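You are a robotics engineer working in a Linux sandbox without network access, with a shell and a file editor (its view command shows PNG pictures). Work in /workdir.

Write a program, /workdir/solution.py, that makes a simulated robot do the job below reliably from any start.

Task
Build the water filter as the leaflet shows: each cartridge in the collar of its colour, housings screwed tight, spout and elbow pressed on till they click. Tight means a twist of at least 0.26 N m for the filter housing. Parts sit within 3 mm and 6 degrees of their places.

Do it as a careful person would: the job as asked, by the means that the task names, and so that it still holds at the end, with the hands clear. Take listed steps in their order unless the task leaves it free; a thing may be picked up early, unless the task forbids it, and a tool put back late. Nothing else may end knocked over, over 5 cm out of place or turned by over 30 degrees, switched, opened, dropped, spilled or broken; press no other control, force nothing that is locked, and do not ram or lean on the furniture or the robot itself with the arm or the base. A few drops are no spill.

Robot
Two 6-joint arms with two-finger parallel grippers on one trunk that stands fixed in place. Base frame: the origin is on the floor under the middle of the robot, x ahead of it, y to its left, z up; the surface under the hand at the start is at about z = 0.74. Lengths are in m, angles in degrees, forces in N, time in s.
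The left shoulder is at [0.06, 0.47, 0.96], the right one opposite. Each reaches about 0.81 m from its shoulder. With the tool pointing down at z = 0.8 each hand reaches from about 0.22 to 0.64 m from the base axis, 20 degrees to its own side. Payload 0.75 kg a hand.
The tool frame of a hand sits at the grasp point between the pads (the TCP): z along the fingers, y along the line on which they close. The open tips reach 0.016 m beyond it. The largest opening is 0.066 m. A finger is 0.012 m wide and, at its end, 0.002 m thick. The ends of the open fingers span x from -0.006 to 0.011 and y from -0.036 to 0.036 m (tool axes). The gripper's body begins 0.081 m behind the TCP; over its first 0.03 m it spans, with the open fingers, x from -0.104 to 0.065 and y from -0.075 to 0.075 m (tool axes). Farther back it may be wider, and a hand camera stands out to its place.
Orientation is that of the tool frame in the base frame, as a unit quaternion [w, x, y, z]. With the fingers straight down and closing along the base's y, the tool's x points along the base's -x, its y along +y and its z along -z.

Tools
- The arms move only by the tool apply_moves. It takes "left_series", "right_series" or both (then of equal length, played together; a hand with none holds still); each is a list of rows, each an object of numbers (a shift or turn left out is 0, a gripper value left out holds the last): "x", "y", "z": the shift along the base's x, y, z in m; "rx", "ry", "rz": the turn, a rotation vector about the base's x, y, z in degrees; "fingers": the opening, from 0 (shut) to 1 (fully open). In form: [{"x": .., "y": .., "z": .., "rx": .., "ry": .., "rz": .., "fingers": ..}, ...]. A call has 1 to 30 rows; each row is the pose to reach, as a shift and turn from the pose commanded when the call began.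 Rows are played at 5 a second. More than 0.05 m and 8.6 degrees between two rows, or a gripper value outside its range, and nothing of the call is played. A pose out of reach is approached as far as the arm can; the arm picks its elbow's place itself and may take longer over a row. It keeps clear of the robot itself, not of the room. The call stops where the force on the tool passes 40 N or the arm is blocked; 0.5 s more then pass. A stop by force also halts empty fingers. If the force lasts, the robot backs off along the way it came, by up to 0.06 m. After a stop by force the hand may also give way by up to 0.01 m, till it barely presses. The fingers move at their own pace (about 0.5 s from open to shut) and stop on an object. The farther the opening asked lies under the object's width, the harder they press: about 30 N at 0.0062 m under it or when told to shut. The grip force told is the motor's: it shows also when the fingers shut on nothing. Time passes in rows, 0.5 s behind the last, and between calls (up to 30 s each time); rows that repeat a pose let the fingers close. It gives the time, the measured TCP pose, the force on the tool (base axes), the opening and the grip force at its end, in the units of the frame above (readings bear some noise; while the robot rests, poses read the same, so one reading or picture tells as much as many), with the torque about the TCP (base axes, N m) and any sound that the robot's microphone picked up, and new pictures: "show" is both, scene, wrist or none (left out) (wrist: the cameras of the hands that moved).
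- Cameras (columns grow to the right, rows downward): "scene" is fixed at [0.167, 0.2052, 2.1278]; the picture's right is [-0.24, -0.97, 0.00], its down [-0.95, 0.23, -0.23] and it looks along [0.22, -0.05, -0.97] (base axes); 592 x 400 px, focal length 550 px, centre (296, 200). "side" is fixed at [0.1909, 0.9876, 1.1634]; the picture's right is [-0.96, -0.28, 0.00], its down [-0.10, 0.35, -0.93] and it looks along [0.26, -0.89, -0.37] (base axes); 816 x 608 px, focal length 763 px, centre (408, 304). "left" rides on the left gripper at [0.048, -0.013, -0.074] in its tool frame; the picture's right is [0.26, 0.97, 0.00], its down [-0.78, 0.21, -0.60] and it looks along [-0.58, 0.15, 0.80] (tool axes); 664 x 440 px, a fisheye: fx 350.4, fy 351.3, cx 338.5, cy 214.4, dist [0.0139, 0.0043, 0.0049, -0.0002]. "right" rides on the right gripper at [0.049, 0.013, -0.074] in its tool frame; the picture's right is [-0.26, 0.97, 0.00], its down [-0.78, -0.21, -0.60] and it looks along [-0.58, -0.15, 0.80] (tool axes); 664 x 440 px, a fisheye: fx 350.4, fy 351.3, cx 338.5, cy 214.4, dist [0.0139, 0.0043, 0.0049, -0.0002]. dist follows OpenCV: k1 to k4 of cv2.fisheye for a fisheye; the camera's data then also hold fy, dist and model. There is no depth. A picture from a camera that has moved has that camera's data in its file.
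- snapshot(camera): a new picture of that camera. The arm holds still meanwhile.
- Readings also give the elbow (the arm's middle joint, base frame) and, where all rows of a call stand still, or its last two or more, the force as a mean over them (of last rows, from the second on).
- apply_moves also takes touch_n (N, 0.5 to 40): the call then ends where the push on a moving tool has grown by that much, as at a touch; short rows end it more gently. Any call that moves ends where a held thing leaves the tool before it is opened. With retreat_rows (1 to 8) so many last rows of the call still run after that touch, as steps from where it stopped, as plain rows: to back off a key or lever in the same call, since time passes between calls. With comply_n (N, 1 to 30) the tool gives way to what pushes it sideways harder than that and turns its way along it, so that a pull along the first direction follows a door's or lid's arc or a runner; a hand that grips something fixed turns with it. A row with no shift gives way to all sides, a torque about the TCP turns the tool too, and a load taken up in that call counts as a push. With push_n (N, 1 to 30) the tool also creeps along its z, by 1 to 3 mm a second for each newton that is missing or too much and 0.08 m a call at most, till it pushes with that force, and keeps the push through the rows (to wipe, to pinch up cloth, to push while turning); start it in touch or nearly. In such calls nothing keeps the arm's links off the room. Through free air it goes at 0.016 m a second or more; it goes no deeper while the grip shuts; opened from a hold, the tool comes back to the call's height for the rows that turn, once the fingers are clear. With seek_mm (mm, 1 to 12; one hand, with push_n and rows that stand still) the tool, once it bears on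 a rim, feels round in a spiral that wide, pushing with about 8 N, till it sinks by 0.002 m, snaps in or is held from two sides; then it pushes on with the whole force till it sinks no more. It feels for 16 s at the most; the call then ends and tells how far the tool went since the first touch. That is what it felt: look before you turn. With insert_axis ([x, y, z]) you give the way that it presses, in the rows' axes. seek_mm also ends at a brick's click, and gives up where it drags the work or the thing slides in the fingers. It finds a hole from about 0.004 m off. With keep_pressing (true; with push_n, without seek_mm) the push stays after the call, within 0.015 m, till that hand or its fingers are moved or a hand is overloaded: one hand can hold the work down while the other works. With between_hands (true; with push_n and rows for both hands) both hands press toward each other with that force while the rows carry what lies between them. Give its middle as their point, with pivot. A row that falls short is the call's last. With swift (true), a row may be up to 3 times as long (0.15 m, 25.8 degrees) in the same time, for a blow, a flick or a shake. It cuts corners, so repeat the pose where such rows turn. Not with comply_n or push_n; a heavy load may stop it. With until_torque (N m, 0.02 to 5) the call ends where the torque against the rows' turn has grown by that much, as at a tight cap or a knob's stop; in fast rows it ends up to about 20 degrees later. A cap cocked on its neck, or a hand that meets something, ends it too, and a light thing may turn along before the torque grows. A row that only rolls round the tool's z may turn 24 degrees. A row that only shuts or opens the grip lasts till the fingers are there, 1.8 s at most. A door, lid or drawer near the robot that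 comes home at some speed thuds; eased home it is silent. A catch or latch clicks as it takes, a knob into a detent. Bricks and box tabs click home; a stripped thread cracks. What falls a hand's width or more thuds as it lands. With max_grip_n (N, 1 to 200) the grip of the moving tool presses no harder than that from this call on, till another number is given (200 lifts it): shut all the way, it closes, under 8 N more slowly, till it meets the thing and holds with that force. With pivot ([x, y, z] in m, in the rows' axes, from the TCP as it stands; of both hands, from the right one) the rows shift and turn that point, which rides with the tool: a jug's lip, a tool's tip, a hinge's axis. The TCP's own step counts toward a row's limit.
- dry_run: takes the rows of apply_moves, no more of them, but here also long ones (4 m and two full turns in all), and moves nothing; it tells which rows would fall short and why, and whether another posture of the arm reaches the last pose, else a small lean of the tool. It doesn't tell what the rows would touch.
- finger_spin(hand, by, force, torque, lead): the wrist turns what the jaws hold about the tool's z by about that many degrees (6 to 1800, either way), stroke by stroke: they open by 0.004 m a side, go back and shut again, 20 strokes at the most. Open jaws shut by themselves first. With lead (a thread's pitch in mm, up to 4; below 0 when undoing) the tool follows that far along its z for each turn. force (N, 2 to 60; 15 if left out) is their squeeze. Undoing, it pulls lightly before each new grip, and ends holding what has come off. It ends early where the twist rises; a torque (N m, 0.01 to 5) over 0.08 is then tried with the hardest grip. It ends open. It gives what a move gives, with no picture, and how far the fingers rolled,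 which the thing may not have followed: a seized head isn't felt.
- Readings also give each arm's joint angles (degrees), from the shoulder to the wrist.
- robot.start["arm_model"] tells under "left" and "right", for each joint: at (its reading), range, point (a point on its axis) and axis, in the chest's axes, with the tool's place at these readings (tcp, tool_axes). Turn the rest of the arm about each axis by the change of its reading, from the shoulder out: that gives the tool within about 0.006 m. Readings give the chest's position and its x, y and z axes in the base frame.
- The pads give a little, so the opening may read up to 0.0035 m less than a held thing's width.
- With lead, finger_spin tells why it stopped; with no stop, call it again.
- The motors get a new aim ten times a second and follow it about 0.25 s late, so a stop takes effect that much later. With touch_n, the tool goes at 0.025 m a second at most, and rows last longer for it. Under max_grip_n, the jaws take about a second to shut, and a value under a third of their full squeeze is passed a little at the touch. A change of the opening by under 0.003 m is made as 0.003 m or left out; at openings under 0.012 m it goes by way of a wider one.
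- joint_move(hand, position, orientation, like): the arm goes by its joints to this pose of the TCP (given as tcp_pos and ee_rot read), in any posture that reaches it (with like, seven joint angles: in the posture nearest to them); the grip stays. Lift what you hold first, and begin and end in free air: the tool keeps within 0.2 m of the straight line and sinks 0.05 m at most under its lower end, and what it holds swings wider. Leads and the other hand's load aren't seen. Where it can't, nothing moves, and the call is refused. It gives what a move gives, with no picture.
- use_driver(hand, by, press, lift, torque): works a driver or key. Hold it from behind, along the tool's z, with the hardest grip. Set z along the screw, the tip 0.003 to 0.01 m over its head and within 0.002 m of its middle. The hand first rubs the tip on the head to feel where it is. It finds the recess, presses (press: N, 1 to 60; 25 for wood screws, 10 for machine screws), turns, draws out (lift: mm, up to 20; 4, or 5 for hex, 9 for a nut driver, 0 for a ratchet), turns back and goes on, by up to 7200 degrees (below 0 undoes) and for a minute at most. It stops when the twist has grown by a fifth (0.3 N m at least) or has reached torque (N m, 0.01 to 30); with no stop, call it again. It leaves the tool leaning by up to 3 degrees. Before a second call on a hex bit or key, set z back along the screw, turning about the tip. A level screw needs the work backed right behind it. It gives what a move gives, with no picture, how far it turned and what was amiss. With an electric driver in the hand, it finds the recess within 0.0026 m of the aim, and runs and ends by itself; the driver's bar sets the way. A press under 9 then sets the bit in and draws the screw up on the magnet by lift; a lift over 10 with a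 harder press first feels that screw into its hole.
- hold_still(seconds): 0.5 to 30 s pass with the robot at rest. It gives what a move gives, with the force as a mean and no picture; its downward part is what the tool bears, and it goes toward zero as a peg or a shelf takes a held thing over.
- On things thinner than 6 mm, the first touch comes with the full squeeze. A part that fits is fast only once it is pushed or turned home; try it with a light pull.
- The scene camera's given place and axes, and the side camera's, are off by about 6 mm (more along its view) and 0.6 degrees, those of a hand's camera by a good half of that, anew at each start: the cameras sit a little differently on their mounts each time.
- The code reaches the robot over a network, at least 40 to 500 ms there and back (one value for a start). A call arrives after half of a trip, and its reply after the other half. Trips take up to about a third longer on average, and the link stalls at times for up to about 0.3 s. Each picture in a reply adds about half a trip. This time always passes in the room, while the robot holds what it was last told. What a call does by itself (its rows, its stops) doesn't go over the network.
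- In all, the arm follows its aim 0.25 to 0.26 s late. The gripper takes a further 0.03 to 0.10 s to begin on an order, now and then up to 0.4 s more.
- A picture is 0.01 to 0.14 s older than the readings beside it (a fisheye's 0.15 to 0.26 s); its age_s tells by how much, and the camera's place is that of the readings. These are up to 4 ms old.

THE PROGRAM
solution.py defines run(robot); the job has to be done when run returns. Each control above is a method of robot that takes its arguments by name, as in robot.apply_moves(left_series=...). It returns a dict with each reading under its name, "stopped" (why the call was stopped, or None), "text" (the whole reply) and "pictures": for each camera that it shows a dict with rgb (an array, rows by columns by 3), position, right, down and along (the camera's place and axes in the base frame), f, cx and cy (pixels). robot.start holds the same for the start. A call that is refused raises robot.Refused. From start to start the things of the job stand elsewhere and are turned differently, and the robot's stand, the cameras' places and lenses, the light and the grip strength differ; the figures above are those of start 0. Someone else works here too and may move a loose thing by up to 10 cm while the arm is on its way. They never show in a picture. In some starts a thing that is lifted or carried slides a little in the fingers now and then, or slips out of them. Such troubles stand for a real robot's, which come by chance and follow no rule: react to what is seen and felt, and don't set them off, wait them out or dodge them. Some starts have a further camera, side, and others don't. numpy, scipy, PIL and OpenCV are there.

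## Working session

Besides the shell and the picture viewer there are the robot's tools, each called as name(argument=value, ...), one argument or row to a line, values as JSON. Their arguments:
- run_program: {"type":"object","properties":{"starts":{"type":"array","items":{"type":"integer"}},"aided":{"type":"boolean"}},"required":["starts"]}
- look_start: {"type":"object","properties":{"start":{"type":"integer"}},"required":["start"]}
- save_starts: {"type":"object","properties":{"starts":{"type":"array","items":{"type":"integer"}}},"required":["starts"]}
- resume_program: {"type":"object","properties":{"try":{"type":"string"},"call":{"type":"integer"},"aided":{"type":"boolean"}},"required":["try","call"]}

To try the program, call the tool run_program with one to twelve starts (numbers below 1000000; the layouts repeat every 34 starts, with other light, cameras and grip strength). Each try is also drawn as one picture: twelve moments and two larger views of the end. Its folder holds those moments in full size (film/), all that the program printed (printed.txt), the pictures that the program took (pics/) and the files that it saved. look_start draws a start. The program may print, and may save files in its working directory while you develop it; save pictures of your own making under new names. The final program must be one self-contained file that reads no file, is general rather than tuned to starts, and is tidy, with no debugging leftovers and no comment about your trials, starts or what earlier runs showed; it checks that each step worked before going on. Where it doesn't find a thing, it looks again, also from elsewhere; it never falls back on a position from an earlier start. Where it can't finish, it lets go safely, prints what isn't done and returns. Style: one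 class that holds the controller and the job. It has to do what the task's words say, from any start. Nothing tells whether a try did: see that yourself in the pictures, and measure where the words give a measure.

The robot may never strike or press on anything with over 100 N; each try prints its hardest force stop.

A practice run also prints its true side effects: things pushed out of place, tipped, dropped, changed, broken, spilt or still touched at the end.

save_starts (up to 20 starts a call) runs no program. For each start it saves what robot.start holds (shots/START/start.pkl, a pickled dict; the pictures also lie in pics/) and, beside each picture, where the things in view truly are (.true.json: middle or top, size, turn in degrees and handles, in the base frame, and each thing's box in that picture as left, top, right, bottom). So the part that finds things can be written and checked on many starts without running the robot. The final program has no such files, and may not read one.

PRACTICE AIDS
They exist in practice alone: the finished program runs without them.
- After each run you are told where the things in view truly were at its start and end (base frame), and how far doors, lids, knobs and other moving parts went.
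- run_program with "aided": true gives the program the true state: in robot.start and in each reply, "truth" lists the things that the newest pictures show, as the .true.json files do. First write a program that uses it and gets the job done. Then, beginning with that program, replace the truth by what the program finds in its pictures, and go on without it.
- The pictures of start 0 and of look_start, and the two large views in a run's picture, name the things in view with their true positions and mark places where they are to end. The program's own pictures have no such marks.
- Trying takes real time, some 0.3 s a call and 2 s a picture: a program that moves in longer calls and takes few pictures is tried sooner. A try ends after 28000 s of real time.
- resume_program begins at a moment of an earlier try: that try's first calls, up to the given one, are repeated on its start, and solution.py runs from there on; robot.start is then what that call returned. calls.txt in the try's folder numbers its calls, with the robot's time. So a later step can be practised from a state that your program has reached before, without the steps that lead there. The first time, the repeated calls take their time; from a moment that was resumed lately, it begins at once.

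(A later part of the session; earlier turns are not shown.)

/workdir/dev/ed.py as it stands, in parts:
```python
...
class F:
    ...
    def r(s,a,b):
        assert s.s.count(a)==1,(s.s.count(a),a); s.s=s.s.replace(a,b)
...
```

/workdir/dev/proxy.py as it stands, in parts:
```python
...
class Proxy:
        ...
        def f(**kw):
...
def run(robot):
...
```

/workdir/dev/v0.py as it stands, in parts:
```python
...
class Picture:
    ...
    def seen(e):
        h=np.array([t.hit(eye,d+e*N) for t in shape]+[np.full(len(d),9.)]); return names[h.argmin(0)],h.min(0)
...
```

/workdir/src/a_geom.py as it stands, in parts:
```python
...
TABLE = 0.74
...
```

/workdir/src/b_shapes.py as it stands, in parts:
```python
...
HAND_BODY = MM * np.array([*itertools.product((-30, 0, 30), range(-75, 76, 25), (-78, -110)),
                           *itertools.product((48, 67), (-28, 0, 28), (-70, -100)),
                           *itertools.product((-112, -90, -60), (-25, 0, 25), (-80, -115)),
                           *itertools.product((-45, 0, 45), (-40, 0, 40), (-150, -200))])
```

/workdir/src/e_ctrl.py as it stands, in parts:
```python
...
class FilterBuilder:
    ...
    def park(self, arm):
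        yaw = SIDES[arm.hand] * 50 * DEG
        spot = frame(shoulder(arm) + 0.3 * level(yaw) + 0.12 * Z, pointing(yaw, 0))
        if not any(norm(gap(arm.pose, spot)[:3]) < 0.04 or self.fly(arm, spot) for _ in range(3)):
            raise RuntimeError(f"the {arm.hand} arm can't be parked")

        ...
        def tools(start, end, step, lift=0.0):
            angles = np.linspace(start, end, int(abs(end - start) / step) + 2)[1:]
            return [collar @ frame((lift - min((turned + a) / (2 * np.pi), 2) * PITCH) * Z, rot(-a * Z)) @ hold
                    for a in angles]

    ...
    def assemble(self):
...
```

```bash
cd /workdir && tail -c +27001 src/e_ctrl.py
```

```text
.opening)
        tips, headroom = ((tools[:, 2, :3] @ points.T).min(1) + tools[:, 2, 3] - TABLE for points in (fingers, HAND_BODY))
        table = np.full((2, len(tools)), np.inf)
        for arm, row in zip(self.arms, table):
            able = (headroom > 0.008) & (tips > -0.0035)
            for stops in (tools, tools @ BACKED, frame(rise * Z) @ tools):
                able[able] = able.any() and reaches(arm, stops[able])
            if able.any():
                joints = backward(arm, tools[able])
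                body = apply_each(tools[able], np.vstack([HAND_BODY, apply(BACKED, HAND_BODY[::2])]))
                body = np.hstack([body, forearm_points(arm, tools[able])])
                front = np.where(body[..., 2] < TRUNK_TOP, body[..., 0], 1).min(1) - TRUNK_FRONT
                row[able] = (np.where(front < 0, np.inf, ramp(front, 0.02, 0))
                             + sum(norm((tools[able] - pose).reshape(-1, 16)) < 0.15 for pose in self.failed)
                             + self.crowding(apply_each(tools[able], fingers), things, 0.001, 0.009)
                             + ramp(tips[able], 0, -0.003) + ramp(joints[:, 1], 73 * DEG, 78 * DEG)
                             + self.crowding(body, things, 0.005, 0.025) + ramp(headroom[able], 0.02, 0.008)
                             + 3 * (1 + tools[able, 2, 2]) + joints ** 2 @ [0, 0, 0, 0.2, 0, 0.04])
        return table.reshape(2, len(grips), len(poses))

    def pick_costs(self, part, later=False):
        on_bend = apply_each(part.holds, PAD[None])[..., 2] > 0.125      # the spout is poorly held there
        return self.costs(part, part.pose @ part.turns, part.holds, later=later) + 1.5 * on_bend

    def goals(self, part):
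        """The poses in the base's frame in which a part may be let go."""
        return frame([part.slot, 0, part.release]) @ (spins(STUB_YAWS) if part.fitting else TURNS)

    def goal_costs(self, part, grips):
        costs = self.costs(part, self.base @ self.goals(part), grips, part.entry - part.release + 0.015)
        if part.fitting:        # best held by its socket, and set on the right way round at once
            costs += 400 * (apply_each(grips, PAD[None])[..., 2] - 0.02)
            costs += 0.5 * abs(STUB_YAWS) + (STUB_YAWS != 0) * (1 if part.shape is SPOUT else 4)
        if part.shape is SPOUT:     # and with the camera above, where it sees socket and stub in one line
            costs += 4 * (grips[:, 2, :1] < 0)
        return costs

    def free_spot(self, part, grips, here, there):
        """The best pose to lay a part down in: its cost, the pose, and the cost of each arm and hold for it.

        "here" and "there" give, by arm and hold, the cost of taking it now and of mounting it afterwards.
        """
        toppled = part.lying[::3] if part.pose[2, 2] < 0.5 else []
        rests = np.array(part.lying[::6] if part.shape is SPOUT else [*TURNS[::2], *toppled])
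        best = np.inf, None, None
        for spot in grid(BENCH, BENCH_REACH, 0.04).reshape(-1, 3):
            points = apply_each(frame(spot) @ rests, skin(part.shape))
            inside = ((points[..., :2] > self.bounds[0]) & (points[..., :2] < self.bounds[1])).all((1, 2))
            if not inside.any() or distance(part.shape, part.pose, spot) < 0.04:
                continue
            crowding = np.where(inside, self.crowding(points, self.things(part), 0.01, 0.04), np.inf)
            if crowding.min() + here.min() + there.min() >= best[0]:
                continue
            poses, crowding = frame(spot) @ rests[crowding < np.inf], crowding[crowding < np.inf]
            laid = self.costs(part, poses, part.holds, later=part.shape is not SEAL)
            first = here[..., None] + (laid if grips is part.holds else self.costs(part, poses, grips))
            second = (there[..., None] + laid).min((0, 1)).clip(max=50)
            if not part.fitting:        # standing, a round part can be gripped from any side
                second[poses[:, 2, 2] > 0.5] = second[poses[:, 2, 2] > 0.5].min(initial=50)
            total = crowding + first.min((0, 1)) + second
            if total.min() < best[0]:
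                best = total.min(), poses[total.argmin()], first[..., total.argmin()]
        return best

    def choose(self, parts):
        """Share the places out among equal parts in the easiest way; gives the part to begin with."""
        if len(parts) == 1 or parts[0].fitting:
            return parts[0]
        picks = np.array([self.pick_costs(part).min(2) for part in parts])
        goals = np.array([self.goal_costs(part, part.holds).min(2) for part in parts])
        table = picks[:, None] + goals + [[0.7 * (arm is not self.active)] for arm in self.arms]
        table = np.minimum(table.min((2, 3)), picks.min((1, 2))[:, None].clip(max=50) + goals.min((1, 2)) + RELAY)
        rows = columns = np.arange(len(parts))
        if parts[0].name == parts[1].name:
            rows, columns = linear_sum_assignment(table.clip(max=99))
            for part, slot in zip(parts, [parts[column].slot for column in columns]):
                part.slot = slot
        return parts[table[rows, columns].argmin()]

    def best_stroke(self, part, angle):
        """The arm and hold that turn a mounted part farthest toward an angle, and how far that is."""
        angles = np.linspace(0, angle, int(abs(angle) / ((6 if part.shape is ELBOW else 15) * DEG)) + 2)
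        poses, grips = part.pose @ spins(angles), turning_holds(part)
        costs = self.costs(part, poses, grips)
        if abs(angle) < LAST_SWIVEL or part.fitting and self.clicked:   # pressed on or pulled loose along its axis
            costs += abs(apply_each(grips, PAD[None])) @ [1000, 1000, 25]
        for arm, table in zip(self.arms, costs):
            joints = backward(arm, (poses @ grips[:, None]).reshape(-1, 4, 4)).reshape(*table.shape, 6)
            table[:, 1:][abs(np.diff(joints, axis=1)).max(2) > 40 * DEG] = np.inf
        costs = np.maximum.accumulate(costs, 2)[..., 1:] + 1.2 * np.ceil(angle / angles[1:])
        if costs.min() == np.inf:
            part.mounted = False
            raise RuntimeError(f"no hand can turn the {part.name}")
        side, grip, last = np.unravel_index(costs.argmin(), costs.shape)
        return self.arms[side], grips[grip], (last + 1) / (len(angles) - 1)

    # ------------------------------------------------------------ handling

    def take(self, arm, part, hold):
        """Look at a part from close by and grip it."""
        planned = part.pose @ hold
        self.failed.append(planned)
        self.travel(arm, planned @ BACKED, WIDEST if part.fitting else part.opening)
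        view = self.look(arm)
        if not part.mounted:
            self.confirm(view, part)
        elif part.shape is HOUSING:
            self.check_housing(view, part)
        else:
            self.check_base(view)
        tool = part.pose @ hold
        ground = min(TABLE, apply(part.pose, skin(part.shape))[:, 2].min() - MM * (part.shape is SEAL))
        tool = moved(tool, max(ground - apply(tool, finger_points(part.opening))[:, 2].min(), 0) * Z)
        if norm(gap(planned, tool) / UNITS) > 12:
            raise RuntimeError(f"the {part.name} has shifted")
        if part.fitting:
            self.set_fingers(arm, part.opening)
        self.go(arm, tool, tool[:3, 2], 1 if part.mounted else 1.6 if part.opening < 0.061 else 2.2)
        self.set_fingers(arm, 0, part.squeeze)
        held = inv(part.pose) @ arm.pose
        arm.load, arm.hold = part, held @ frame(apply(inv(held) @ hold, PAD)[1] * Y)
        if not part.widths[0] < arm.opening < part.widths[1] or arm.squeeze < 5:
            self.let_go(arm)
            part.lost = True
            raise RuntimeError(f"the fingers didn't close on the {part.name}")
        self.failed.pop()

    def let_go(self, arm, watch=False):
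        """Open the fingers and back away; if told to watch, first shake off a part that clings to one of them."""
        part, pose, width = arm.load, arm.pose, arm.opening
        part.pose, arm.load = pose @ inv(arm.hold), None
        self.set_fingers(arm, WIDEST if watch else part.opening)
        room = (arm.opening - width) / 2
        for _ in range(4 * watch):
            seen, support = fit([self.look(arm)], part.shape, part.pose, [2] * 6, spans=(16, 8, 4, 2.5))
            if support > 0.6 and abs(gap(pose, seen @ arm.hold)[:3] @ pose[:3, 1]) < room / 2:
                break
            self.play(arm, [pose @ frame(side * 0.6 * room * Y) for side in (1, 1, 1, 0, -1, -1, -1, 0)])
        self.play(arm, line(pose, pose @ BACKED, 0.015))

    def pick(self, part, picks, totals):
        side, grip = np.unravel_index(totals.argmin(), totals.shape)
        part.pose = part.pose @ part.turns[picks[side, grip].argmin()]
        self.take(self.arms[side], part, part.holds[grip])
        return self.arms[side]

    def lay_down(self, arm, pose):
        part = arm.load
        self.travel(arm, moved(pose, 0.02 * Z) @ arm.hold)
        self.check_hold(arm)
        self.play(arm, line(arm.pose, moved(pose, 0.008 * Z) @ arm.hold, 0.008))
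        self.play(arm, line(arm.pose, moved(pose, -MM * Z) @ arm.hold, 0.003), push=0)
        self.let_go(arm, watch=not part.fitting and part.shape is not SEAL)
        part.pose, part.early_moves, part.lost = pose, 0, part.shape is SPOUT

    def fetch(self, part, aside=False):
        """Take a part up to mount it; or else, or if it is only to be put aside, lay it down in a better place."""
        picks = self.pick_costs(part)
        here, there = picks.min(2), self.goal_costs(part, part.holds).min(2)
        direct = np.inf if aside else (here + there).min()
        if not direct < here.min() + there.min() + RELAY:
            cost, pose, totals = self.free_spot(part, part.holds, here, there.clip(max=50))
            if cost + RELAY < direct:
                return self.lay_down(self.pick(part, picks, totals), pose)
        if direct == np.inf:
            raise RuntimeError(f"no hand can get at the {part.name}")
        return self.pick(part, picks, here + there)

    def blocker(self, part):
        """The loose part that lies on this one, or without which this one could be gripped."""
        above = np.vstack([apply(part.pose, skin(part.shape)) + z * Z for z in (0.006, 0.012, 0.02, 0.03)])
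        loose = [(distance(other.shape, other.pose, above).min(), other) for other in self.parts
                 if other is not part and not other.mounted]
        cost = min(self.pick_costs(part).min(), 99)
        for room, other in sorted(loose, key=lambda entry: entry[0])[:4]:
            other.lost = True
            blocks = room < 0.003 or cost > 8 and self.pick_costs(part).min() < cost - 4
            other.lost = False
            if blocks and self.pick_costs(other).min() < np.inf:
                return other
        return None

    def in_the_way(self, part):
        """A part to be put aside before this one is mounted: one that blocks it, or that the filter will block."""
        for other in self.parts:
            if other.early_moves and not part.early_moves and not other.mounted and part.shape is not SEAL:
                first = self.blocker(other) or other
                if self.pick_costs(first).min() < np.inf:
                    other.early_moves -= 1
                    return first
        return self.blocker(part)

    def lower(self, arm, goal, step):
        """Lower the held part, feeling round for the way in if it is held up; tells whether it got down."""
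        for push in () if arm.load.fitting else (0, 2):
            self.play(arm, line(arm.pose, goal, step), push=push)
            self.check_load(arm)
            if gap(goal, arm.pose)[2] < 0.003:
                return True
        self.drive(arm, [arm.aim] * 3, push_n=6, seek_mm=4, insert_axis=[0, 0, -1])
        self.check_load(arm)
        return gap(goal, arm.pose)[2] < 0.003

    def insert(self, arm):
        """Lower the held part into its place and let go of it there, unless it has yet to be pressed on."""
        part, side = arm.load, arm is self.arms[1]
        goal, self.clicked = None, False

        def tool(height):
            return moved(self.base @ goal, (height - part.release) * Z) @ arm.hold

        if part.shape is HOUSING and norm(self.on_seat(part)[:3, 3]) < 0.02:
            return self.recentre(arm)
        for _ in range(5):
            if goal is None or norm(gap(arm.pose, tool(part.entry))[:2]) > 0.02:
                costs = self.goal_costs(part, arm.hold[None])[int(side), 0]
                if costs.min() == np.inf:
                    break
                goal = self.goals(part)[costs.argmin()]
                self.travel(arm, tool(part.entry + 0.015))
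            else:
                self.play(arm, line(arm.pose, moved(arm.pose, gap(arm.pose, tool(part.entry + 0.015))[2] * Z), 0.01))
            self.check_load(arm)
            self.check_hold(arm)
            if norm(gap(arm.pose, tool(part.entry))[:2]) > 0.02:
                continue
            if part.shape is SEAL:
                self.go(arm, tool(part.release), -Z, 0.6)
                return self.let_go(arm)
            drift = CREEP * (part.shape is SPOUT) * level(heading(wrist_of(arm, arm.pose)))
            self.go(arm, moved(tool(part.entry + 0.004), part.allowance - drift), -Z, 0.8)
            if not self.lower(arm, tool(part.entry - 0.008), 0.003):
                continue
            if part.fitting:
                self.check_hold(arm)
                if part.pose[2, 2] > np.cos(7 * DEG):
                    return self.settle_hold(arm)
                part.allowance = part.allowance / 2 - 0.008 * part.pose[:3, 2] * [1, 1, 0]  # it leans the way it missed
                goal = None
                continue
            if part.shape is HOUSING:
                self.go(arm, tool(part.release + 0.005), -Z, 1)
            if self.lower(arm, tool(part.release), 0.005):
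                return self.let_go(arm, watch=part.release == part.seat)
        raise RuntimeError(f"the {part.name} didn't go in")

    def recentre(self, arm):
        """Lift a housing whose thread hasn't caught, sway it till its cartridge has set it upright, and let it down."""
        part = arm.load
        tool = self.base @ frame([part.slot, 0, part.release + 0.002], rot(self.bearing(part) * Z)) @ arm.hold
        way = unit(np.cross(tool[:3, 1], Z))
        self.go(arm, moved(tool, 0.002 * Z), -Z, 1.5)
        self.play(arm, [moved(tool, 0.002 * Z + side * 0.005 * way) for side in (1, 1, 1, 0, -1, -1, -1, 0)], push=0)
        self.go(arm, tool, -Z, 1)
        self.let_go(arm)

    def settle_hold(self, arm):
        """A fitting that has gone onto its stub is centred by it, and will be set upright in the fingers."""
        part = arm.load
        off = self.on_seat(part)
        pad = apply(arm.hold, PAD) + apply(inv(off), off[:3, 3] * [2, 2, 1])
        axes = (rot(swing(part.pose[:3, 2], Z) / 2) @ part.pose[:3, :3]).T @ arm.pose[:3, :3]
        arm.hold = frame(pad - axes @ PAD, axes)

    def bed(self, part):
        """Stroke a seal that hangs on its collar's rim down into the collar with the fingertips."""
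        for _ in range(4):
            off = self.on_seat(part)
            rim = apply(off, 0.025 * TURNS[:, :3, 1])
            if rim[:, 2].max() < 0.0045:
                return
            inward = 0.06 * rim[rim[:, 2].argmax()] * [-1, -1, 0]
            seat = self.base @ frame([part.slot, 0, part.seat + 0.004] + inward, rot(heading(off[:3, 0]) * Z))
            grips = (TURNS[:, None] @ part.holds).reshape(-1, 4, 4)
            grips = grips[grips[:, :3, 3] @ TURNS[rim[:, 2].argmax(), :3, 1] > 0.023]
            costs = self.costs(part, moved(seat, 0.012 * Z)[None], grips)
            side, grip, _ = np.unravel_index(costs.argmin(), costs.shape)
            arm, last = self.arms[side], seat @ grips[grip]
            over = moved(last, rim[:, 2].max() * Z)
            first = moved(over, self.base[:3, :3] @ (off[:3, 3] * [1, 1, 0] - inward))
            self.travel(arm, first @ BACKED, 0)
            self.go(arm, moved(first, 0.005 * Z), -Z, 1)
            self.play(arm, [first] + line(first, over, MM) + line(over, last, 0.002), push=0)
            self.play(arm, line(arm.pose, last @ BACKED, 0.015))
            self.set_fingers(arm, WIDEST)
            self.check_mounted(arm, part)
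        raise RuntimeError("the seal doesn't lie flat")

    def screw(self, part):
        """Turn a housing stroke by stroke until the twist shows that it is tight."""
        arm, hold, share = self.best_stroke(part, -STROKE)
        self.take(arm, part, hold)
        collar = frame(part.pose[:3, 3], rot(heading(part.pose[:3, 0]) * Z))
        turned, angle, twists = 0.0, 0.0, None

        def tools(start, end, step, lift=0.0):
            angles = np.linspace(start, end, int(abs(end - start) / step) + 2)[1:]
            return [collar @ frame((lift - min((turned + a) / (2 * np.pi), 2) * PITCH) * Z, rot(-a * Z)) @ hold
                    for a in angles]

        while not twists or (twists[-1] < 0.7 and min(([0] * 4 + twists)[-4:]) < 0.5):
            if turned > 1500 * DEG:
                self.let_go(arm)
                part.mounted = False
                raise RuntimeError("the housing doesn't get tight")
            if angle > share * STROKE - 2 * DEG:
                self.set_fingers(arm, WIDEST)
                self.play(arm, tools(angle, angle, 1, 0.025) + tools(angle, 0, 8 * DEG, 0.025))
                turned, angle = turned + angle, 0.0
                self.check_housing(self.look(arm), part)
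                collar[:2, 3] = part.pose[:2, 3]
                self.go(arm, tools(0, 0, 1)[0], -Z, 1)
                self.set_fingers(arm, 0)
                self.check_load(arm)
            if twists is not None and (len(twists) < 6 or twists[-1] > 0.4):
                self.play(arm, tools(angle, angle + 2.5 * DEG, 1), push=4)
                angle, twists = angle + 2.5 * DEG, twists + [arm.twist]
            else:
                early = turned + angle < 670 * DEG
                end = min(share * STROKE, 680 * DEG - turned if early else np.inf)
                free = self.play(arm, tools(angle, end, (8 if early else 3) * DEG), push=4, until_torque=0.35)
                reached = -heading((inv(collar) @ arm.pose @ inv(hold))[:3, 0])
                angle, twists = (end, None) if free else (wrap(reached - STROKE / 2) + STROKE / 2, [])
        self.let_go(arm)
        self.check_mounted(arm, part)
        if self.on_seat(part)[2, 3] > 0.004:
            raise RuntimeError("the housing is tight but not down")
        self.check_base(self.inspect(self.base[:3, 3]))

    def bearing(self, part):
        """How far a fitting is turned from the way it should point, counted round the side clear of the housings."""
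        return wrap(heading(self.on_seat(part)[:3, 0]) - np.pi / 2) + np.pi / 2

    def swivel(self, arm, start, end):
        """Turn the held fitting on its stub, pulling it loose if it is home; gives the tool's pose for pressing it on."""
        angles = np.linspace(start, end, int(abs(end - start) / (7 * DEG)) + 2)
        poses = self.base @ frame([arm.load.slot, 0, arm.load.release]) @ spins(angles) @ arm.hold
        for lift in (0.003, 0.006, 0.009, 0.012):
            if self.clicked and abs(start) > 2 * DEG:
                self.play(arm, [moved(poses[0], lift * Z)] * 2, push=0)
        self.play(arm, list(frame(0.002 * Z) @ poses), push=0)
        self.check_load(arm)
        return poses[-1]

    def align(self, arm, pose):
        """Watch the held fitting and swivel it on until it points the right way, since it may roll in the fingers."""
        part = arm.load
        for _ in range(3):
            view, held = self.look(arm), arm.pose @ inv(arm.hold)
            seen, support = fit([view], part.shape, held, [1, 1, 1, 1, 1, 6], about=frame(apply(arm.pose, PAD)),
                                spans=(16, 8, 4, 2.5))
            outlet = np.array([point for point in skin(part.shape, 0.005) if abs(point[1]) > 0.014])
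            if support < 0.45 or sample(view.open, project(view, apply(held, outlet))).mean() < 0.25:
                break
            part.pose = held @ spins([gap(held, seen)[5]])[0]
            arm.hold = inv(part.pose) @ arm.pose
            if abs(self.bearing(part)) < 2 * DEG:
                break
            pose = self.swivel(arm, self.bearing(part), 0)
        return pose

    def press(self, part):
        """Swivel a fitting on its stub until it is seen to point the right way, then press it on until it clicks."""
        arm = self.active
        for count in range(9):
            yaw = self.bearing(part)
            if arm.load:
                share = int(abs(yaw) < LAST_SWIVEL)
            elif self.clicked and abs(yaw) < (2.8 + 0.25 * count) * DEG:
                return
            else:
                arm, hold, share = self.best_stroke(part, -yaw)
                self.take(arm, part, hold)
            pose = self.swivel(arm, yaw, yaw * (1 - share))
            if share == 1 and abs(yaw) < LAST_SWIVEL:
                pose = self.align(arm, pose)
                for force in range(4, 33, 4) if norm(apply(arm.hold, PAD)[:2]) < 0.01 else ():
                    if not self.clicked:
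                        self.play(arm, [pose], push=force)
                self.play(arm, [arm.pose], push=3)
            self.let_go(arm)
            self.check_mounted(arm, part)
        raise RuntimeError(f"the {part.name} doesn't click home")

    # ------------------------------------------------------------ the job

    def advance(self, parts):
        """Make one move toward having these parts mounted."""
        for part in self.parts:
            if part.lost:
                self.find(part)
        part = next((part for part in parts if part.mounted), None) or self.choose(parts)
        if not part.mounted:
            other = self.in_the_way(part)
            arm = self.fetch(other or part, aside=bool(other))
            if not arm:
                return
            self.insert(arm)
            if not part.fitting:
                self.check_mounted(arm, part)
            if part.shape is HOUSING and self.on_seat(part)[2, 3] < 0.003:
                part.mounted = False
                raise RuntimeError("the housing has sunk past its thread")
        if part.shape is SEAL:
            self.bed(part)
        if part.shape is HOUSING:
            self.screw(part)
        if part.fitting:
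            self.press(part)
        part.done = True

    def empty_hands(self):
        """Lay down on a free spot whatever is still held."""
        for arm in self.arms:
            part = arm.load
            if part and not part.mounted:
                here = np.array([[0 if other is arm else np.inf] for other in self.arms])
                there = self.goal_costs(part, part.holds).min(2).clip(max=50)
                _, pose, _ = self.free_spot(part, arm.hold[None], here, there)
                self.lay_down(arm, part.pose if pose is None else pose)
            elif part:
                self.let_go(arm)

    def build(self):
        self.find_base()
        self.survey()
        self.assemble()

    def assemble(self):
        for part in sum(self.steps[1:], []):
            if self.pick_costs(part, later=True).min() > np.clip(self.pick_costs(part).min() + 3, 5, 50):
                part.early_moves = 3
        troubles = []
        for _ in range(70):
            waiting = [[part for part in step if not part.done] for step in self.steps]
            if not any(waiting):
                return
            try:
                self.empty_hands()
                self.advance(next(filter(None, waiting)))
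            except (RuntimeError, self.robot.Refused) as trouble:
                troubles.append(str(trouble))
                if troubles.count(troubles[-1]) > 7:
                    raise
                print(f"Trying again: {trouble}.")
        raise RuntimeError("too many tries")

    def run(self):
        for stage in (self.build, self.empty_hands, lambda: [self.park(arm) for arm in self.arms]):
            try:
                stage()
            except (RuntimeError, self.robot.Refused) as trouble:
                print(f"Stopped: {trouble}.")
        missing = [part.name for part in self.parts if not part.done]
        print("Not mounted: " + ", ".join(missing) if missing else "The water filter is built.")


def run(robot):
    FilterBuilder(robot).run()
```

```bash
cd /workdir && awk 'length>120 {print FILENAME": "FNR": "length": "$0}' src/*.py; cat dev/ed.py; cat dev/b.sh; cat dev/q.sh; cat dev/proxy.py | head -120; python3 -m pyflakes --version
```

```text
src/b_shapes.py: 32: 126:     [(28, 5, -42), (28, 29, -42), (30, 6, -62), (30, 36, -62), (-23, 6, -45), (-23, 29, -45), (-25, 6, -70), (-25, 40, -70)]])
src/d_arm.py: 16: 121: CREEP = 0.0013                                          # how far a stretched arm strays outward as it feels its way down
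src/e_ctrl.py: 471: 122:         tips, headroom = ((tools[:, 2, :3] @ points.T).min(1) + tools[:, 2, 3] - TABLE for points in (fingers, HAND_BODY))
src/e_ctrl.py: 804: 122:         """Turn the held fitting on its stub, pulling it loose if it is home; gives the tool's pose for pressing it on."""
import re
class F:
    def __init__(s,n):
        import glob; s.p=glob.glob(f'/workdir/src/{n}_*.py')[0] if '/' not in n else '/workdir/'+n; s.s=open(s.p).read()
    def __enter__(s): return s
    def __exit__(s,e,*a):
        if e is None: open(s.p,'w').write(s.s)
    def r(s,a,b):
        assert s.s.count(a)==1,(s.s.count(a),a); s.s=s.s.replace(a,b)
    def fn(s,name,new):
        m=re.search(r'^( *)def %s\('%name,s.s,re.M); ind=m.group(1)
        e=re.compile(r'\n+(?= {0,%d}\S)'%len(ind)).search(s.s,m.end()); end=e.start() if e else len(s.s.rstrip('\n'))
        new=new.strip('\n')
        s.s=s.s[:m.start()]+new+s.s[end:] if new else s.s[:m.start()].rstrip('\n')+s.s[end:]
#!/bin/bash
cd /workdir; cat src/*.py dev/proxy.py "$@" > solution.py; python3 -m py_compile solution.py
#!/bin/bash
cd /workdir; date; for d in runs/$1*; do echo "== $d $(grep ^END $d/log.txt)"
grep -B3 '^!!! [TSC][rtR]' $d/log.txt | grep -v "snap\|^--" | sed -E 's/ B \[.*//' | cut -c1-130
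echo -n "letgo>3: "; grep ^LETGO $d/log.txt | awk '$NF>3{printf "%s:%s ",$2,$NF}'; echo
echo -n "tight: "; awk '/^c\[/{for(i=1;i<=NF;i++) if($i=="Mz"){a=b;b=c;c=d;d=e;e=$(i+1)}} /torque grew/{t=1} /^LETGO housing/{if(t) printf "(%s %s %s) ",a,b,c; t=0}' $d/log.txt; echo
echo -n "seek: "; awk '/^TAKE/{p=$2} /first touch/{printf "%s ",p}' $d/log.txt; echo -n " takes: "; awk '/^TAKE/{printf "%s",substr($2,1,2)" "}' $d/log.txt; echo
grep -E "^MOUNT seal" $d/log.txt | grep -v "tilt [0-3] " | sed -E 's/ B \[.*//'
done


import pickle, time, os, sys, copy
np.set_printoptions(precision=1,suppress=True,linewidth=200)
LOGF=open('log.txt','w')
def L(*a): print(re.sub(r'\[ +','[',re.sub(' +',' ',' '.join(map(str,a)))),file=LOGF,flush=True)
_print=print
def print(*a,**k):
    _print(*a,**k)
    if not k: L('!!!',*a); TR.append(a)
    if len(TR)>=MAXT or 'be found' in str(a): raise SystemExit
TR=[]; MAXT=8; MAXN=1100
NM={'seal':'housing seal','centring ring':'centring ring','housing':'filter housing','elbow':'inlet elbow','yellow cartridge':'sediment cartridge','black cartridge':'carbon cartridge','orange cartridge':'resin cartridge','spout':'swivel spout'}
def shname(sh): return next((n for n,s in [('BASE',BASE),('seal',SEAL),('ring',RING),('housing',HOUSING),('elbow',ELBOW),('spout',SPOUT),*CARTRIDGES.items()] if s is sh),'?')
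_fit,_search=fit,search
def fit(views,shape,pose,spread,others=(),about=None,spans=(10,5,2.5),**k):
    view=views[0]; P,su=_fit(views,shape,pose,spread,others,about,spans,**k); A=frame(pose[:3,3]) if about is None else about
    for view in views: pickle.dump((view.n,shname(shape) if shname(shape)!='?' else shape,pose,P,su,spread,about,spans,[(shname(a),b) for a,b in others]),FITS); FITS.flush()
    L('F',getattr(view,'n',''),shname(shape),'%.2f'%su,gap(np.eye(4),inv(A)@P@inv(pose)@A)/UNITS); return P,su
def search(view,shape,*a,**k):
    t=time.time(); r=_search(view,shape,*a,**k); L('S',getattr(view,'n','scene'),shname(shape),*['%.2f %s'%(s,(p[:2,3]/MM).round()) for s,p in r],'%.1fs'%(time.time()-t)); return r
FITS=open('fits.pkl','wb')
class Proxy:
    def __init__(s,r,n=0): s.r=r; s.start=r.start; s.Refused=r.Refused; s.n=n; s.truth=r.start.get('truth'); s.t0=time.time(); s.tbase=None; s.pic=0
    def __getattr__(s,name):
        def f(**kw):
            if s.n>=MAXN: raise SystemExit
            s.n+=1; t=time.time(); r=getattr(s.r,name)(**kw); dt=time.time()-t
            if r.get('truth'): s.truth=r['truth']; s.tbase=next((t for t in s.truth if t['name']=='filter base'),s.tbase)
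            if name=='snapshot': s.pic+=1; L(f'c[{s.n}] snap',kw['camera'],'%.1fs'%dt); return r
            h=kw.get('hand') or ('left' if 'left_series' in kw else 'right')
            extra=[l for l in r['text'].split('\n') if not l.startswith(('clock','left_','right_','chest','left joints','right joints','stops so far'))]
            L(f'c[{s.n}]',h[0],len(kw.get(h+'_series',[])),*[v for k,v in kw.items() if 'series' not in k],'t%.0f'%r['clock'],'%.1fs'%dt,np.array(r[h+'_tcp_pos'])*1e3,'F',np.array(r[h+'_contact_force']).round(),'Mz',r[h+'_moment'][2],'w%.1f/%.0f'%(r[h+'_grip_width']*1e3,r[h+'_grip_force']),*(['**']+extra if extra else []))
            return r
        return f
class Dev(FilterBuilder):
    def look(s,arm):
        v=super().look(arm); v.n=s.robot.n; p=dict(v.picture); p['rgb']=cv2.imencode('.png',p['rgb'])[1]
        pickle.dump(dict(picture=p,pose=v.pose,table_colour=v.table_colour,tool=arm.pose,opening=arm.opening,truth=s.robot.truth,base=s.base,hand=arm.hand,read=arm.read,hold=arm.hold),open(f'v{s.robot.n:03d}.pkl','wb')); return v
    def go(s,arm,goal,*o):
        n=s.robot.n; super().go(arm,goal,*o); f=inv(arm.hold) if arm.load else frame(PAD); L('go',s.robot.n-n,gap(goal@f,arm.pose@f)/UNITS)
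    def dump(s,full=False):
        d={k:v for k,v in s.__dict__.items() if k!='robot' and not callable(v)}
        d['views']=[(v.n,v.pose) for v in s.views]
        for a in s.arms: a.sights=[(x[0],x[1],None) for x in a.sights]
        if s.danger is not None: d['danger']=s.danger.astype(np.float16)
        pickle.dump(d,open(f'state{s.robot.n:03d}.pkl','wb')); L('STATE',s.robot.n,'real %.0f'%(time.time()-s.robot.t0))
    def true(s,part):
        c=apply(part.pose,part.middle); B=s.robot.tbase
        t=min([t for t in s.robot.truth or [] if NM[part.name]==t['name']],key=lambda t:norm(np.array(t['centre'])-c),default=None)
        if t is None or B is None: return ''
        W=frame([*B['centre'][:2],.74],rot(B['yaw']*DEG*Z)); loc=apply(inv(W),t['centre'])
        return f"true {(loc-[part.slot,0,0])[:2]/MM} foot {t['foot_top_z'][0]*1e3-740:.0f} yaw {t['yaw']-B['yaw']:.0f} tilt {t['tilt']} err {(apply(inv(s.base),c)-loc)/MM} B {B['centre'][:2]} {B['yaw']}"
    def survey(s): s.dump(); super().survey()
    def advance(s,parts): s.dump(); super().advance(parts)
    def find(s,part): super().find(part); L('FOUND',part.name,part.pose[:3,3]/MM,part.pose[:3,2],s.true(part))
    def take(s,arm,part,hold):
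        T=part.pose@hold; L('TAKE',part.name,arm.hand,'slot',part.slot,'tilt %.0f'%(np.arccos(-T[2,2].clip(-1,1))/DEG*np.sign(1e-3-T[2,0])),'z%.0f'%(apply(hold,PAD)[2]/MM),(backward(arm,T)/DEG).round()); super().take(arm,part,hold); L('TOOK w%.1f'%(arm.opening/MM),s.true(part))
    def check_hold(s,arm): super().check_hold(arm); L('HOLD',arm.load.name,'tilt %.1f'%(np.arccos(arm.load.pose[2,2].clip(-1,1))/DEG),s.true(arm.load))
    def let_go(s,arm,**k): p=arm.load; n=s.robot.n; super().let_go(arm,**k); L('LETGO',p.name,s.robot.n-n)
    def bearing(s,p): b=super().bearing(p); L('YAW',p.name,'%.1f'%(b/DEG),s.clicked,s.true(p)); return b
    def screw(s,p): s.dump(); super().screw(p)
    def press(s,p): s.dump(); super().press(p)
    def lay_down(s,arm,pose): L('LAY',pose[:3,3]/MM); super().lay_down(arm,pose)
    def in_place(s,view,part):
        try: return super().in_place(view,part)
        finally: L('MOUNT',part.name,part.mounted,gap(frame([part.slot,0,part.seat]),inv(s.base)@part.pose)/UNITS,s.true(part))
def restore(robot,f):
    j=Dev.__new__(Dev); j.__dict__.update(pickle.load(open(f,'rb'))); j.robot=Proxy(robot,int(f[-7:-4])); j.views=[]
    if j.danger is not None: j.danger=j.danger.astype(float)
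    for p,q in zip(j.parts,sum(leaflet(),[])):
        keep={k:getattr(p,k) for k in ('pose','lost','mounted','done','slot','early_moves') if hasattr(p,k)}; p.__dict__.update(q.__dict__); p.__dict__.update(keep)
    if 'left_tcp_pos' in robot.start: j.note(robot.start)
    return j
RESUME=None
def run(robot):
    if RESUME:
        j=restore(robot,'/workdir/runs/'+RESUME); j.find_base=lambda:None
        Dev.find_base=lambda s:None; del j.find_base
        if j.danger is not None: Dev.survey=lambda s:None
    else: j=Dev(Proxy(robot))
    try: j.run()
    except SystemExit: j.dump()
    except Exception:
        import traceback; L('!!! CRASH',traceback.format_exc()[-900:]); j.dump()
    L('END real %.0f'%(time.time()-j.robot.t0))
python3.13: No module named pyflakes
```

```bash
cd /workdir && ls; ls runs 2>/dev/null | tail -8; df -h . | tail -1
```

```text
__pycache__
dev
old
pics
runs
shots
solution.py
src
start0
049_start26
049_start27
049_start28
050_start26
051_start29
051_start30
051_start31
051_start32
/dev/vda        252G  6.8G   75G   9% /
```

```bash
cd /workdir && cp -r src old/src_0300 && cd dev && cat > /tmp/e1.py <<'EOF'
from ed import F
with F('a') as f:
    f.r('import itertools\n', '''"""Builds the water filter: seals, cartridges, centring rings and housings on the base, then spout and elbow.

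Every part is modelled as a few coloured tubes, whose outlines are fitted to the pictures. Looking at the base in
several postures tells how far each arm and camera is off. Each part is looked at again just before it is gripped,
while it is held and once it is mounted; a step that fails is planned anew from what is then seen.
"""
import itertools
''')
with F('b') as f:
    f.r('''    [(9, 0, 16), (9, 2.5, 16), (-1, 0, 16), (-1, 2.5, 16), (21, 5, -42), (21, 27, -42), (-23, 6, -45), (-23, 28, -45)],
    [(28, 5, -42), (28, 29, -42), (30, 6, -62), (30, 36, -62), (-23, 6, -45), (-23, 29, -45), (-25, 6, -70), (-25, 40, -70)]])
''', '''    [(9, 0, 16), (9, 2.5, 16), (-1, 0, 16), (-1, 2.5, 16),
     (21, 5, -42), (21, 27, -42), (-23, 6, -45), (-23, 28, -45)],
    [(28, 5, -42), (28, 29, -42), (30, 6, -62), (30, 36, -62),
     (-23, 6, -45), (-23, 29, -45), (-25, 6, -70), (-25, 40, -70)]])
''')
with F('d') as f:
    f.r('# how far a stretched arm strays outward as it feels its way down', '# how far a hand strays outward as it feels its way down')
with F('e') as f:
    f.r('''        tips, headroom = ((tools[:, 2, :3] @ points.T).min(1) + tools[:, 2, 3] - TABLE for points in (fingers, HAND_BODY))
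''', '''        tips, headroom = ((tools[:, 2, :3] @ points.T).min(1) + tools[:, 2, 3] - TABLE
                          for points in (fingers, HAND_BODY))
''')
    f.r('"""Turn the held fitting on its stub, pulling it loose if it is home; gives the tool\'s pose for pressing it on."""',
        '"""Turn the held fitting on its stub, pulling it loose if it is home; gives the pose for pressing it on."""')
    f.r('''f"a {part.name} can't be found"''', '''f"the {part.name} can't be found"''')
    f.r('''            except (RuntimeError, self.robot.Refused) as trouble:
                troubles.append''', '''            except (RuntimeError, ValueError, self.robot.Refused) as trouble:
                troubles.append''')
    f.r('''    def run(self):
        for stage in (self.build, self.empty_hands, lambda: [self.park(arm) for arm in self.arms]):
            try:
                stage()
            except (RuntimeError, self.robot.Refused) as trouble:
''', '''    def run(self):
        """Do the job; whatever happens, end with empty hands clear of the work and tell what is missing."""
        for stage in (self.build, self.empty_hands, self.withdraw):
            try:
                stage()
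            except Exception as trouble:
''')
    f.r('''    def travel(self, arm, goal, opening=None):
''', '''    def withdraw(self):
        for arm in self.arms:
            self.park(arm)

    def travel(self, arm, goal, opening=None):
''')
    f.r('''            for arm in self.arms:
                self.park(arm)
            self.scene =''', '''            self.withdraw()
            self.scene =''')
    f.r('''    def assemble(self):
''', '''    def assemble(self):
        """Work through the leaflet; parts that the growing filter would put out of reach are moved beforehand."""
''')
EOF
cp /tmp/e1.py ./_e1.py && python3 _e1.py && rm _e1.py && cd .. && awk 'length>120 {print FILENAME": "FNR": "length": "$0}' src/*.py; sed -i 's/MAXT=8; MAXN=1100/MAXT=14; MAXN=1400/' dev/proxy.py; dev/b.sh
```

```text
(no output)
```

run_program(
  starts=[67,93,97,98],
)

```text
start 67: the program ran to its end; ended at 1382 s after 735 calls; force stops 0; side effects: none; picture: runs/052_start67/film.png
truly, at the start (base frame, m): filter base middle [0.471, 0.128, 0.763], turned -91.0 degrees; housing seal middle [0.309, 0.333, 0.743], turned 47.0 degrees; sediment cartridge middle [0.359, 0.417, 0.795], turned 123.0 degrees; centring ring middle [0.332, 0.061, 0.746], turned 180.0 degrees; housing seal middle [0.306, 0.235, 0.743], turned -44.0 degrees; carbon cartridge middle [0.567, 0.169, 0.795], turned -52.0 degrees; centring ring middle [0.446, -0.205, 0.746], turned 24.0 degrees; housing seal middle [0.332, 0.149, 0.743], turned -92.0 degrees; resin cartridge middle [0.597, 0.448, 0.795], turned -70.0 degrees; centring ring middle [0.294, -0.01, 0.746], turned -97.0 degrees; filter housing middle [0.601, 0.073, 0.798], turned 22.0 degrees; filter housing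 middle [0.618, -0.026, 0.798], turned -108.0 degrees; filter housing middle [0.323, -0.194, 0.798], turned 92.0 degrees; inlet elbow middle [0.576, 0.383, 0.755], turned -134.0 degrees; swivel spout middle [0.599, -0.163, 0.749], turned -93.0 degrees; knurled clamp nut middle [0.393, -0.285, 0.753], turned -90.0 degrees
truly, at the end (base frame, m): filter base middle [0.469, 0.128, 0.763], turned -91.0 degrees; housing seal middle [0.471, 0.209, 0.769], turned 32.0 degrees; sediment cartridge middle [0.472, 0.21, 0.821], turned 139.0 degrees; centring ring middle [0.472, 0.21, 0.872], turned -163.0 degrees; housing seal middle [0.467, 0.046, 0.769], turned -63.0 degrees; carbon cartridge middle [0.47, 0.128, 0.821], turned -82.0 degrees; centring ring middle [0.47, 0.128, 0.872], turned -160.0 degrees; housing seal middle [0.469, 0.128, 0.769], turned -82.0 degrees; resin cartridge middle [0.467, 0.046, 0.821], turned 121.0 degrees; centring ring middle [0.468, 0.046, 0.872], turned -130.0 degrees; filter housing middle [0.467, 0.046, 0.83], turned -78.0 degrees; filter housing middle [0.469, 0.128, 0.83], turned -61.0 degrees; filter housing middle [0.471, 0.209, 0.83], turned 51.0 degrees; inlet elbow middle [0.48, 0.27, 0.785], turned -93.0 degrees; swivel spout middle [0.44, -0.015, 0.848], turned -91.0 degrees; tall thumb nut middle [0.328, 0.567, 0.775], turned -90.0 degrees
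Trying again: the elbow isn't where it was.
The water filter is built.

start 93: the program ran to its end; ended at 1482 s after 825 calls; force stops 0; side effects: none; picture: runs/052_start93/film.png
truly, at the start (base frame, m): filter base middle [0.548, 0.141, 0.763], turned -90.0 degrees; housing seal middle [0.38, 0.409, 0.743], turned -85.0 degrees; sediment cartridge middle [0.73, 0.28, 0.795], turned 19.0 degrees; centring ring middle [0.429, 0.065, 0.746], turned -48.0 degrees; housing seal middle [0.446, 0.311, 0.743], turned 93.0 degrees; carbon cartridge middle [0.654, 0.19, 0.795], turned 50.0 degrees; centring ring middle [0.447, -0.036, 0.746], turned 78.0 degrees; housing seal middle [0.421, 0.197, 0.743], turned 100.0 degrees; resin cartridge middle [0.456, 0.398, 0.795], turned 120.0 degrees; centring ring middle [0.399, -0.115, 0.746], turned -50.0 degrees; filter housing middle [0.712, 0.064, 0.798], turned 138.0 degrees; filter housing middle [0.662, -0.031, 0.798], turned -100.0 degrees; filter housing middle [0.637, -0.181, 0.798], turned -89.0 degrees; inlet elbow middle [0.733, 0.425, 0.755], turned -86.0 degrees; swivel spout middle [0.42, -0.178, 0.749], turned -136.0 degrees; tall thumb nut middle [0.428, 0.483, 0.775], turned -90.0 degrees
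truly, at the end (base frame, m): filter base middle [0.546, 0.142, 0.763], turned -91.0 degrees; housing seal middle [0.546, 0.224, 0.769], turned -56.0 degrees; sediment cartridge middle [0.547, 0.223, 0.821], turned 3.0 degrees; centring ring middle [0.546, 0.223, 0.872], turned -36.0 degrees; housing seal middle [0.545, 0.142, 0.769], turned 108.0 degrees; carbon cartridge middle [0.545, 0.142, 0.821], turned 80.0 degrees; centring ring middle [0.545, 0.142, 0.872], turned 137.0 degrees; housing seal middle [0.544, 0.06, 0.769], turned 111.0 degrees; resin cartridge middle [0.545, 0.06, 0.821], turned -89.0 degrees; centring ring middle [0.545, 0.06, 0.872], turned -40.0 degrees; filter housing middle [0.546, 0.224, 0.83], turned -52.0 degrees; filter housing middle [0.545, 0.06, 0.83], turned -94.0 degrees; filter housing middle [0.546, 0.142, 0.83], turned 128.0 degrees; inlet elbow middle [0.554, 0.285, 0.785], turned -90.0 degrees; swivel spout middle [0.519, -0.001, 0.848], turned -91.0 degrees; tall thumb nut middle [0.428, 0.567, 0.775], turned -90.0 degrees
The water filter is built.

start 97: the program ran to its end; ended at 1183 s after 675 calls; force stops 0; side effects: none; picture: runs/052_start97/film.png
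truly, at the start (base frame, m): filter base middle [0.437, 0.142, 0.763], turned -87.0 degrees; housing seal middle [0.314, 0.338, 0.743], turned 137.0 degrees; sediment cartridge middle [0.424, 0.389, 0.795], turned -167.0 degrees; centring ring middle [0.3, 0.02, 0.746], turned 167.0 degrees; housing seal middle [0.302, 0.245, 0.743], turned 164.0 degrees; carbon cartridge middle [0.543, 0.185, 0.795], turned -67.0 degrees; centring ring middle [0.34, -0.078, 0.746], turned -88.0 degrees; housing seal middle [0.312, 0.118, 0.743], turned -170.0 degrees; resin cartridge middle [0.712, 0.352, 0.795], turned -85.0 degrees; centring ring middle [0.312, -0.17, 0.746], turned -47.0 degrees; filter housing middle [0.567, 0.108, 0.798], turned -109.0 degrees; filter housing middle [0.588, -0.014, 0.798], turned 171.0 degrees; filter housing middle [0.567, -0.216, 0.798], turned 172.0 degrees; inlet elbow middle [0.578, 0.309, 0.755], turned -49.0 degrees; swivel spout middle [0.402, -0.173, 0.749], turned -46.0 degrees; spout holder middle [0.448, -0.168, 0.751], turned -90.0 degrees
truly, at the end (base frame, m): filter base middle [0.437, 0.142, 0.763], turned -87.0 degrees; housing seal middle [0.442, 0.061, 0.769], turned 63.0 degrees; sediment cartridge middle [0.433, 0.224, 0.821], turned -57.0 degrees; centring ring middle [0.433, 0.224, 0.872], turned -137.0 degrees; housing seal middle [0.432, 0.225, 0.769], turned 135.0 degrees; carbon cartridge middle [0.437, 0.142, 0.821], turned -64.0 degrees; centring ring middle [0.437, 0.142, 0.872], turned -28.0 degrees; housing seal middle [0.436, 0.143, 0.769], turned -81.0 degrees; resin cartridge middle [0.441, 0.06, 0.821], turned -82.0 degrees; centring ring middle [0.441, 0.06, 0.872], turned -75.0 degrees; filter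 housing middle [0.432, 0.224, 0.83], turned -146.0 degrees; filter housing middle [0.442, 0.06, 0.83], turned -151.0 degrees; filter housing middle [0.437, 0.142, 0.83], turned -103.0 degrees; inlet elbow middle [0.436, 0.285, 0.785], turned -87.0 degrees; swivel spout middle [0.42, -0.002, 0.848], turned -87.0 degrees; swivel lug middle [0.323, 0.652, 0.746], turned -90.0 degrees
Trying again: the fingers didn't close on the seal.
The water filter is built.

start 98: the program ran to its end; ended at 1211 s after 651 calls; force stops 0; side effects: none; picture: runs/052_start98/film.png
truly, at the start (base frame, m): filter base middle [0.445, 0.074, 0.763], turned -94.0 degrees; housing seal middle [0.568, 0.367, 0.743], turned 159.0 degrees; sediment cartridge middle [0.297, 0.325, 0.795], turned 48.0 degrees; centring ring middle [0.271, -0.065, 0.746], turned -87.0 degrees; housing seal middle [0.453, 0.304, 0.743], turned -167.0 degrees; carbon cartridge middle [0.555, 0.136, 0.795], turned -78.0 degrees; centring ring middle [0.315, 0.018, 0.746], turned -67.0 degrees; housing seal middle [0.295, 0.1, 0.743], turned -92.0 degrees; resin cartridge middle [0.585, 0.286, 0.795], turned -36.0 degrees; centring ring middle [0.332, -0.134, 0.746], turned -5.0 degrees; filter housing middle [0.615, 0.04, 0.798], turned 114.0 degrees; filter housing middle [0.593, -0.055, 0.798], turned -114.0 degrees; filter housing middle [0.37, -0.248, 0.798], turned -46.0 degrees; inlet elbow middle [0.69, 0.346, 0.755], turned 39.0 degrees; swivel spout middle [0.594, -0.223, 0.749], turned -91.0 degrees; grinder motor middle [0.507, 0.7, 0.814], turned -90.0 degrees
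truly, at the end (base frame, m): filter base middle [0.444, 0.073, 0.763], turned -95.0 degrees; housing seal middle [0.451, 0.156, 0.769], turned 174.0 degrees; sediment cartridge middle [0.451, 0.155, 0.821], turned 89.0 degrees; centring ring middle [0.451, 0.154, 0.872], turned 163.0 degrees; housing seal middle [0.438, -0.008, 0.769], turned 98.0 degrees; carbon cartridge middle [0.445, 0.073, 0.821], turned -128.0 degrees; centring ring middle [0.445, 0.073, 0.872], turned -14.0 degrees; housing seal middle [0.444, 0.074, 0.769], turned -87.0 degrees; resin cartridge middle [0.438, -0.008, 0.821], turned -89.0 degrees; centring ring middle [0.438, -0.009, 0.872], turned 81.0 degrees; filter housing middle [0.438, -0.009, 0.83], turned 99.0 degrees; filter housing middle [0.444, 0.073, 0.83], turned -83.0 degrees; filter housing middle [0.451, 0.155, 0.83], turned 1.0 degrees; inlet elbow middle [0.463, 0.215, 0.785], turned -93.0 degrees; swivel spout middle [0.408, -0.067, 0.848], turned -95.0 degrees; swivel lug middle [0.323, 0.651, 0.746], turned -90.0 degrees
The water filter is built.
```

```bash
cd /workdir && dev/q.sh 052; grep -h "snap\b" runs/052*/log.txt | grep -i "heard" | cut -c1-170
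```

```text
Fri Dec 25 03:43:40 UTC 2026
== runs/052_start67 END real 2445
S 687 elbow 0.00 [566. 374.] 0.00 [586. 398.] 0.0s
F 687 elbow 0.00 [0. -0. -0. 0. 0. 0.]
F 687 elbow 0.00 [0. -0. -0. 0. 0. 0.]
!!! Trying again: the elbow isn't where it was.
letgo>3: 
tight: (0.18 -0.1 0.92) (0.14 -0.45 0.86) (-0.44 0.56 1.14) 
seek: spout spout elbow  takes: se se se ye bl or ce ce ce ce ho ho ho ho ho ho ho ho sp sp sp sp sp sp el el el 
MOUNT seal True [-0.9 -0.1 -0.7 1. -0.1 59.7] 
MOUNT seal True [0.5 -0.6 -1.4 0.4 -1.8 60.1] 
MOUNT seal True [-1. 0.2 0. 0.1 -0.2 30.3] 
== runs/052_start93 END real 2702
letgo>3: 
tight: (-0.65 0.68 1.12) (0.15 -0.5 0.72) (-0.46 0.61 0.76) 
seek: orange centring spout elbow  takes: se se se bl ho or ye ce ce ce ho ho ho ho ho ho ho sp sp sp sp sp sp el el el 
MOUNT seal True [-0.5 -0.7 -0.7 -0.7 -0.3 75. ] 
MOUNT seal True [-0.6 -0.3 -1.6 1.4 1.5 45.2] 
MOUNT seal True [-0.1 -0.5 -1.3 -1.8 -0.1 0.4] 
== runs/052_start97 END real 2073
c[61] r 1 200 t168 0.8s [287.8 117.8 762.7] F [-4. -8. 2.] Mz -0.02 w24.0/0
c[62] r 5 t170 1.4s [283.9 99.6 808.3] F [7. 14. -4.] Mz 0.01 w24.0/0
LETGO seal 2
!!! Trying again: the fingers didn't close on the seal.
letgo>3: centring:5 
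tight: (-0.91 0.34 1.12) (0.14 -0.83 0.76) (0.17 -0.38 0.7) 
seek: spout elbow  takes: se se se se bl or ye ce ce ce ho ho ho ho ho ho ho sp sp sp sp el 
MOUNT seal False [-65. -128.3 -27.1 0.1 -0. 177.2] 
MOUNT seal True [-0.8 0.2 -1.1 0.8 0.6 59.8] 
MOUNT seal True [-0.5 -1.2 -0.4 2.4 0.9 90. ] 
MOUNT seal True [-0.4 0. 0. 0.3 2.2 -14.9] 
== runs/052_start98 END real 2371
letgo>3: 
tight: (0.4 0.68 0.88) (0.1 -0.07 0.78) (0.17 -0.65 0.92) 
seek: orange spout elbow elbow  takes: se se se bl or ye ce ce ce ho ho ho ho ho ho ho sp sp sp sp el el 
MOUNT seal True [-0.8 0.2 -1. 0.7 -0.4 45. ] 
MOUNT seal True [-1.4 0. 0.9 -0.2 1.4 45. ] 
MOUNT seal True [-1. -0.1 -0.3 -0.3 0.5 60.1] 
c[678] r 2 t1230 4.4s [467.8 -18.8 818.1] F [-8. -5. 20.] Mz -0.05 w8.4/27 ** heard: snap
c[728] l 2 t1362 4.2s [477.7 270.9 806.2] F [-9. 2. 21.] Mz -0.03 w22.0/27 ** heard: snap
c[745] r 2 t1318 4.8s [547.1 -5.3 827.2] F [6. 2. 18.] Mz 0.04 w8.5/23 ** heard: snap
c[781] l 3 6 4 [0, 0, -1] t1411 21.7s [549.2 299.1 801.4] F [-3. 2. 4.] Mz 0.1 w21.9/23 ** the left tool went since the first touch: [-0.0006, 0.0003, -0.0136] heard: sna
c[796] l 2 t1426 4.5s [549.7 296.6 801.5] F [2. -1. 7.] Mz -0.17 w22.1/23 ** heard: snap
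c[817] l 2 t1458 3.8s [548.4 304.5 799.9] F [-9. 1. 23.] Mz -0.06 w21.9/22 ** heard: snap
c[630] r 2 t1105 3.2s [451.3 -4.9 830.9] F [-2. -1. 19.] Mz -0.08 w8.4/33 ** heard: snap
c[668] l 2 t1164 3.8s [432.1 286.6 800.6] F [3. 1. 12.] Mz 0.02 w21.8/34 ** heard: snap
c[568] r 2 t1063 3.1s [436.3 -69.5 819.1] F [-6. -4. 18.] Mz 0.02 w8.4/33 ** heard: snap
c[622] l 2 t1166 4.4s [463. 217.8 809.6] F [-18. 8. 26.] Mz -0.04 w22.1/33 ** heard: snap
c[644] l 2 t1192 4.7s [463. 217.7 810.7] F [1. 2. 22.] Mz 0.07 w22.1/33 ** heard: snap
```

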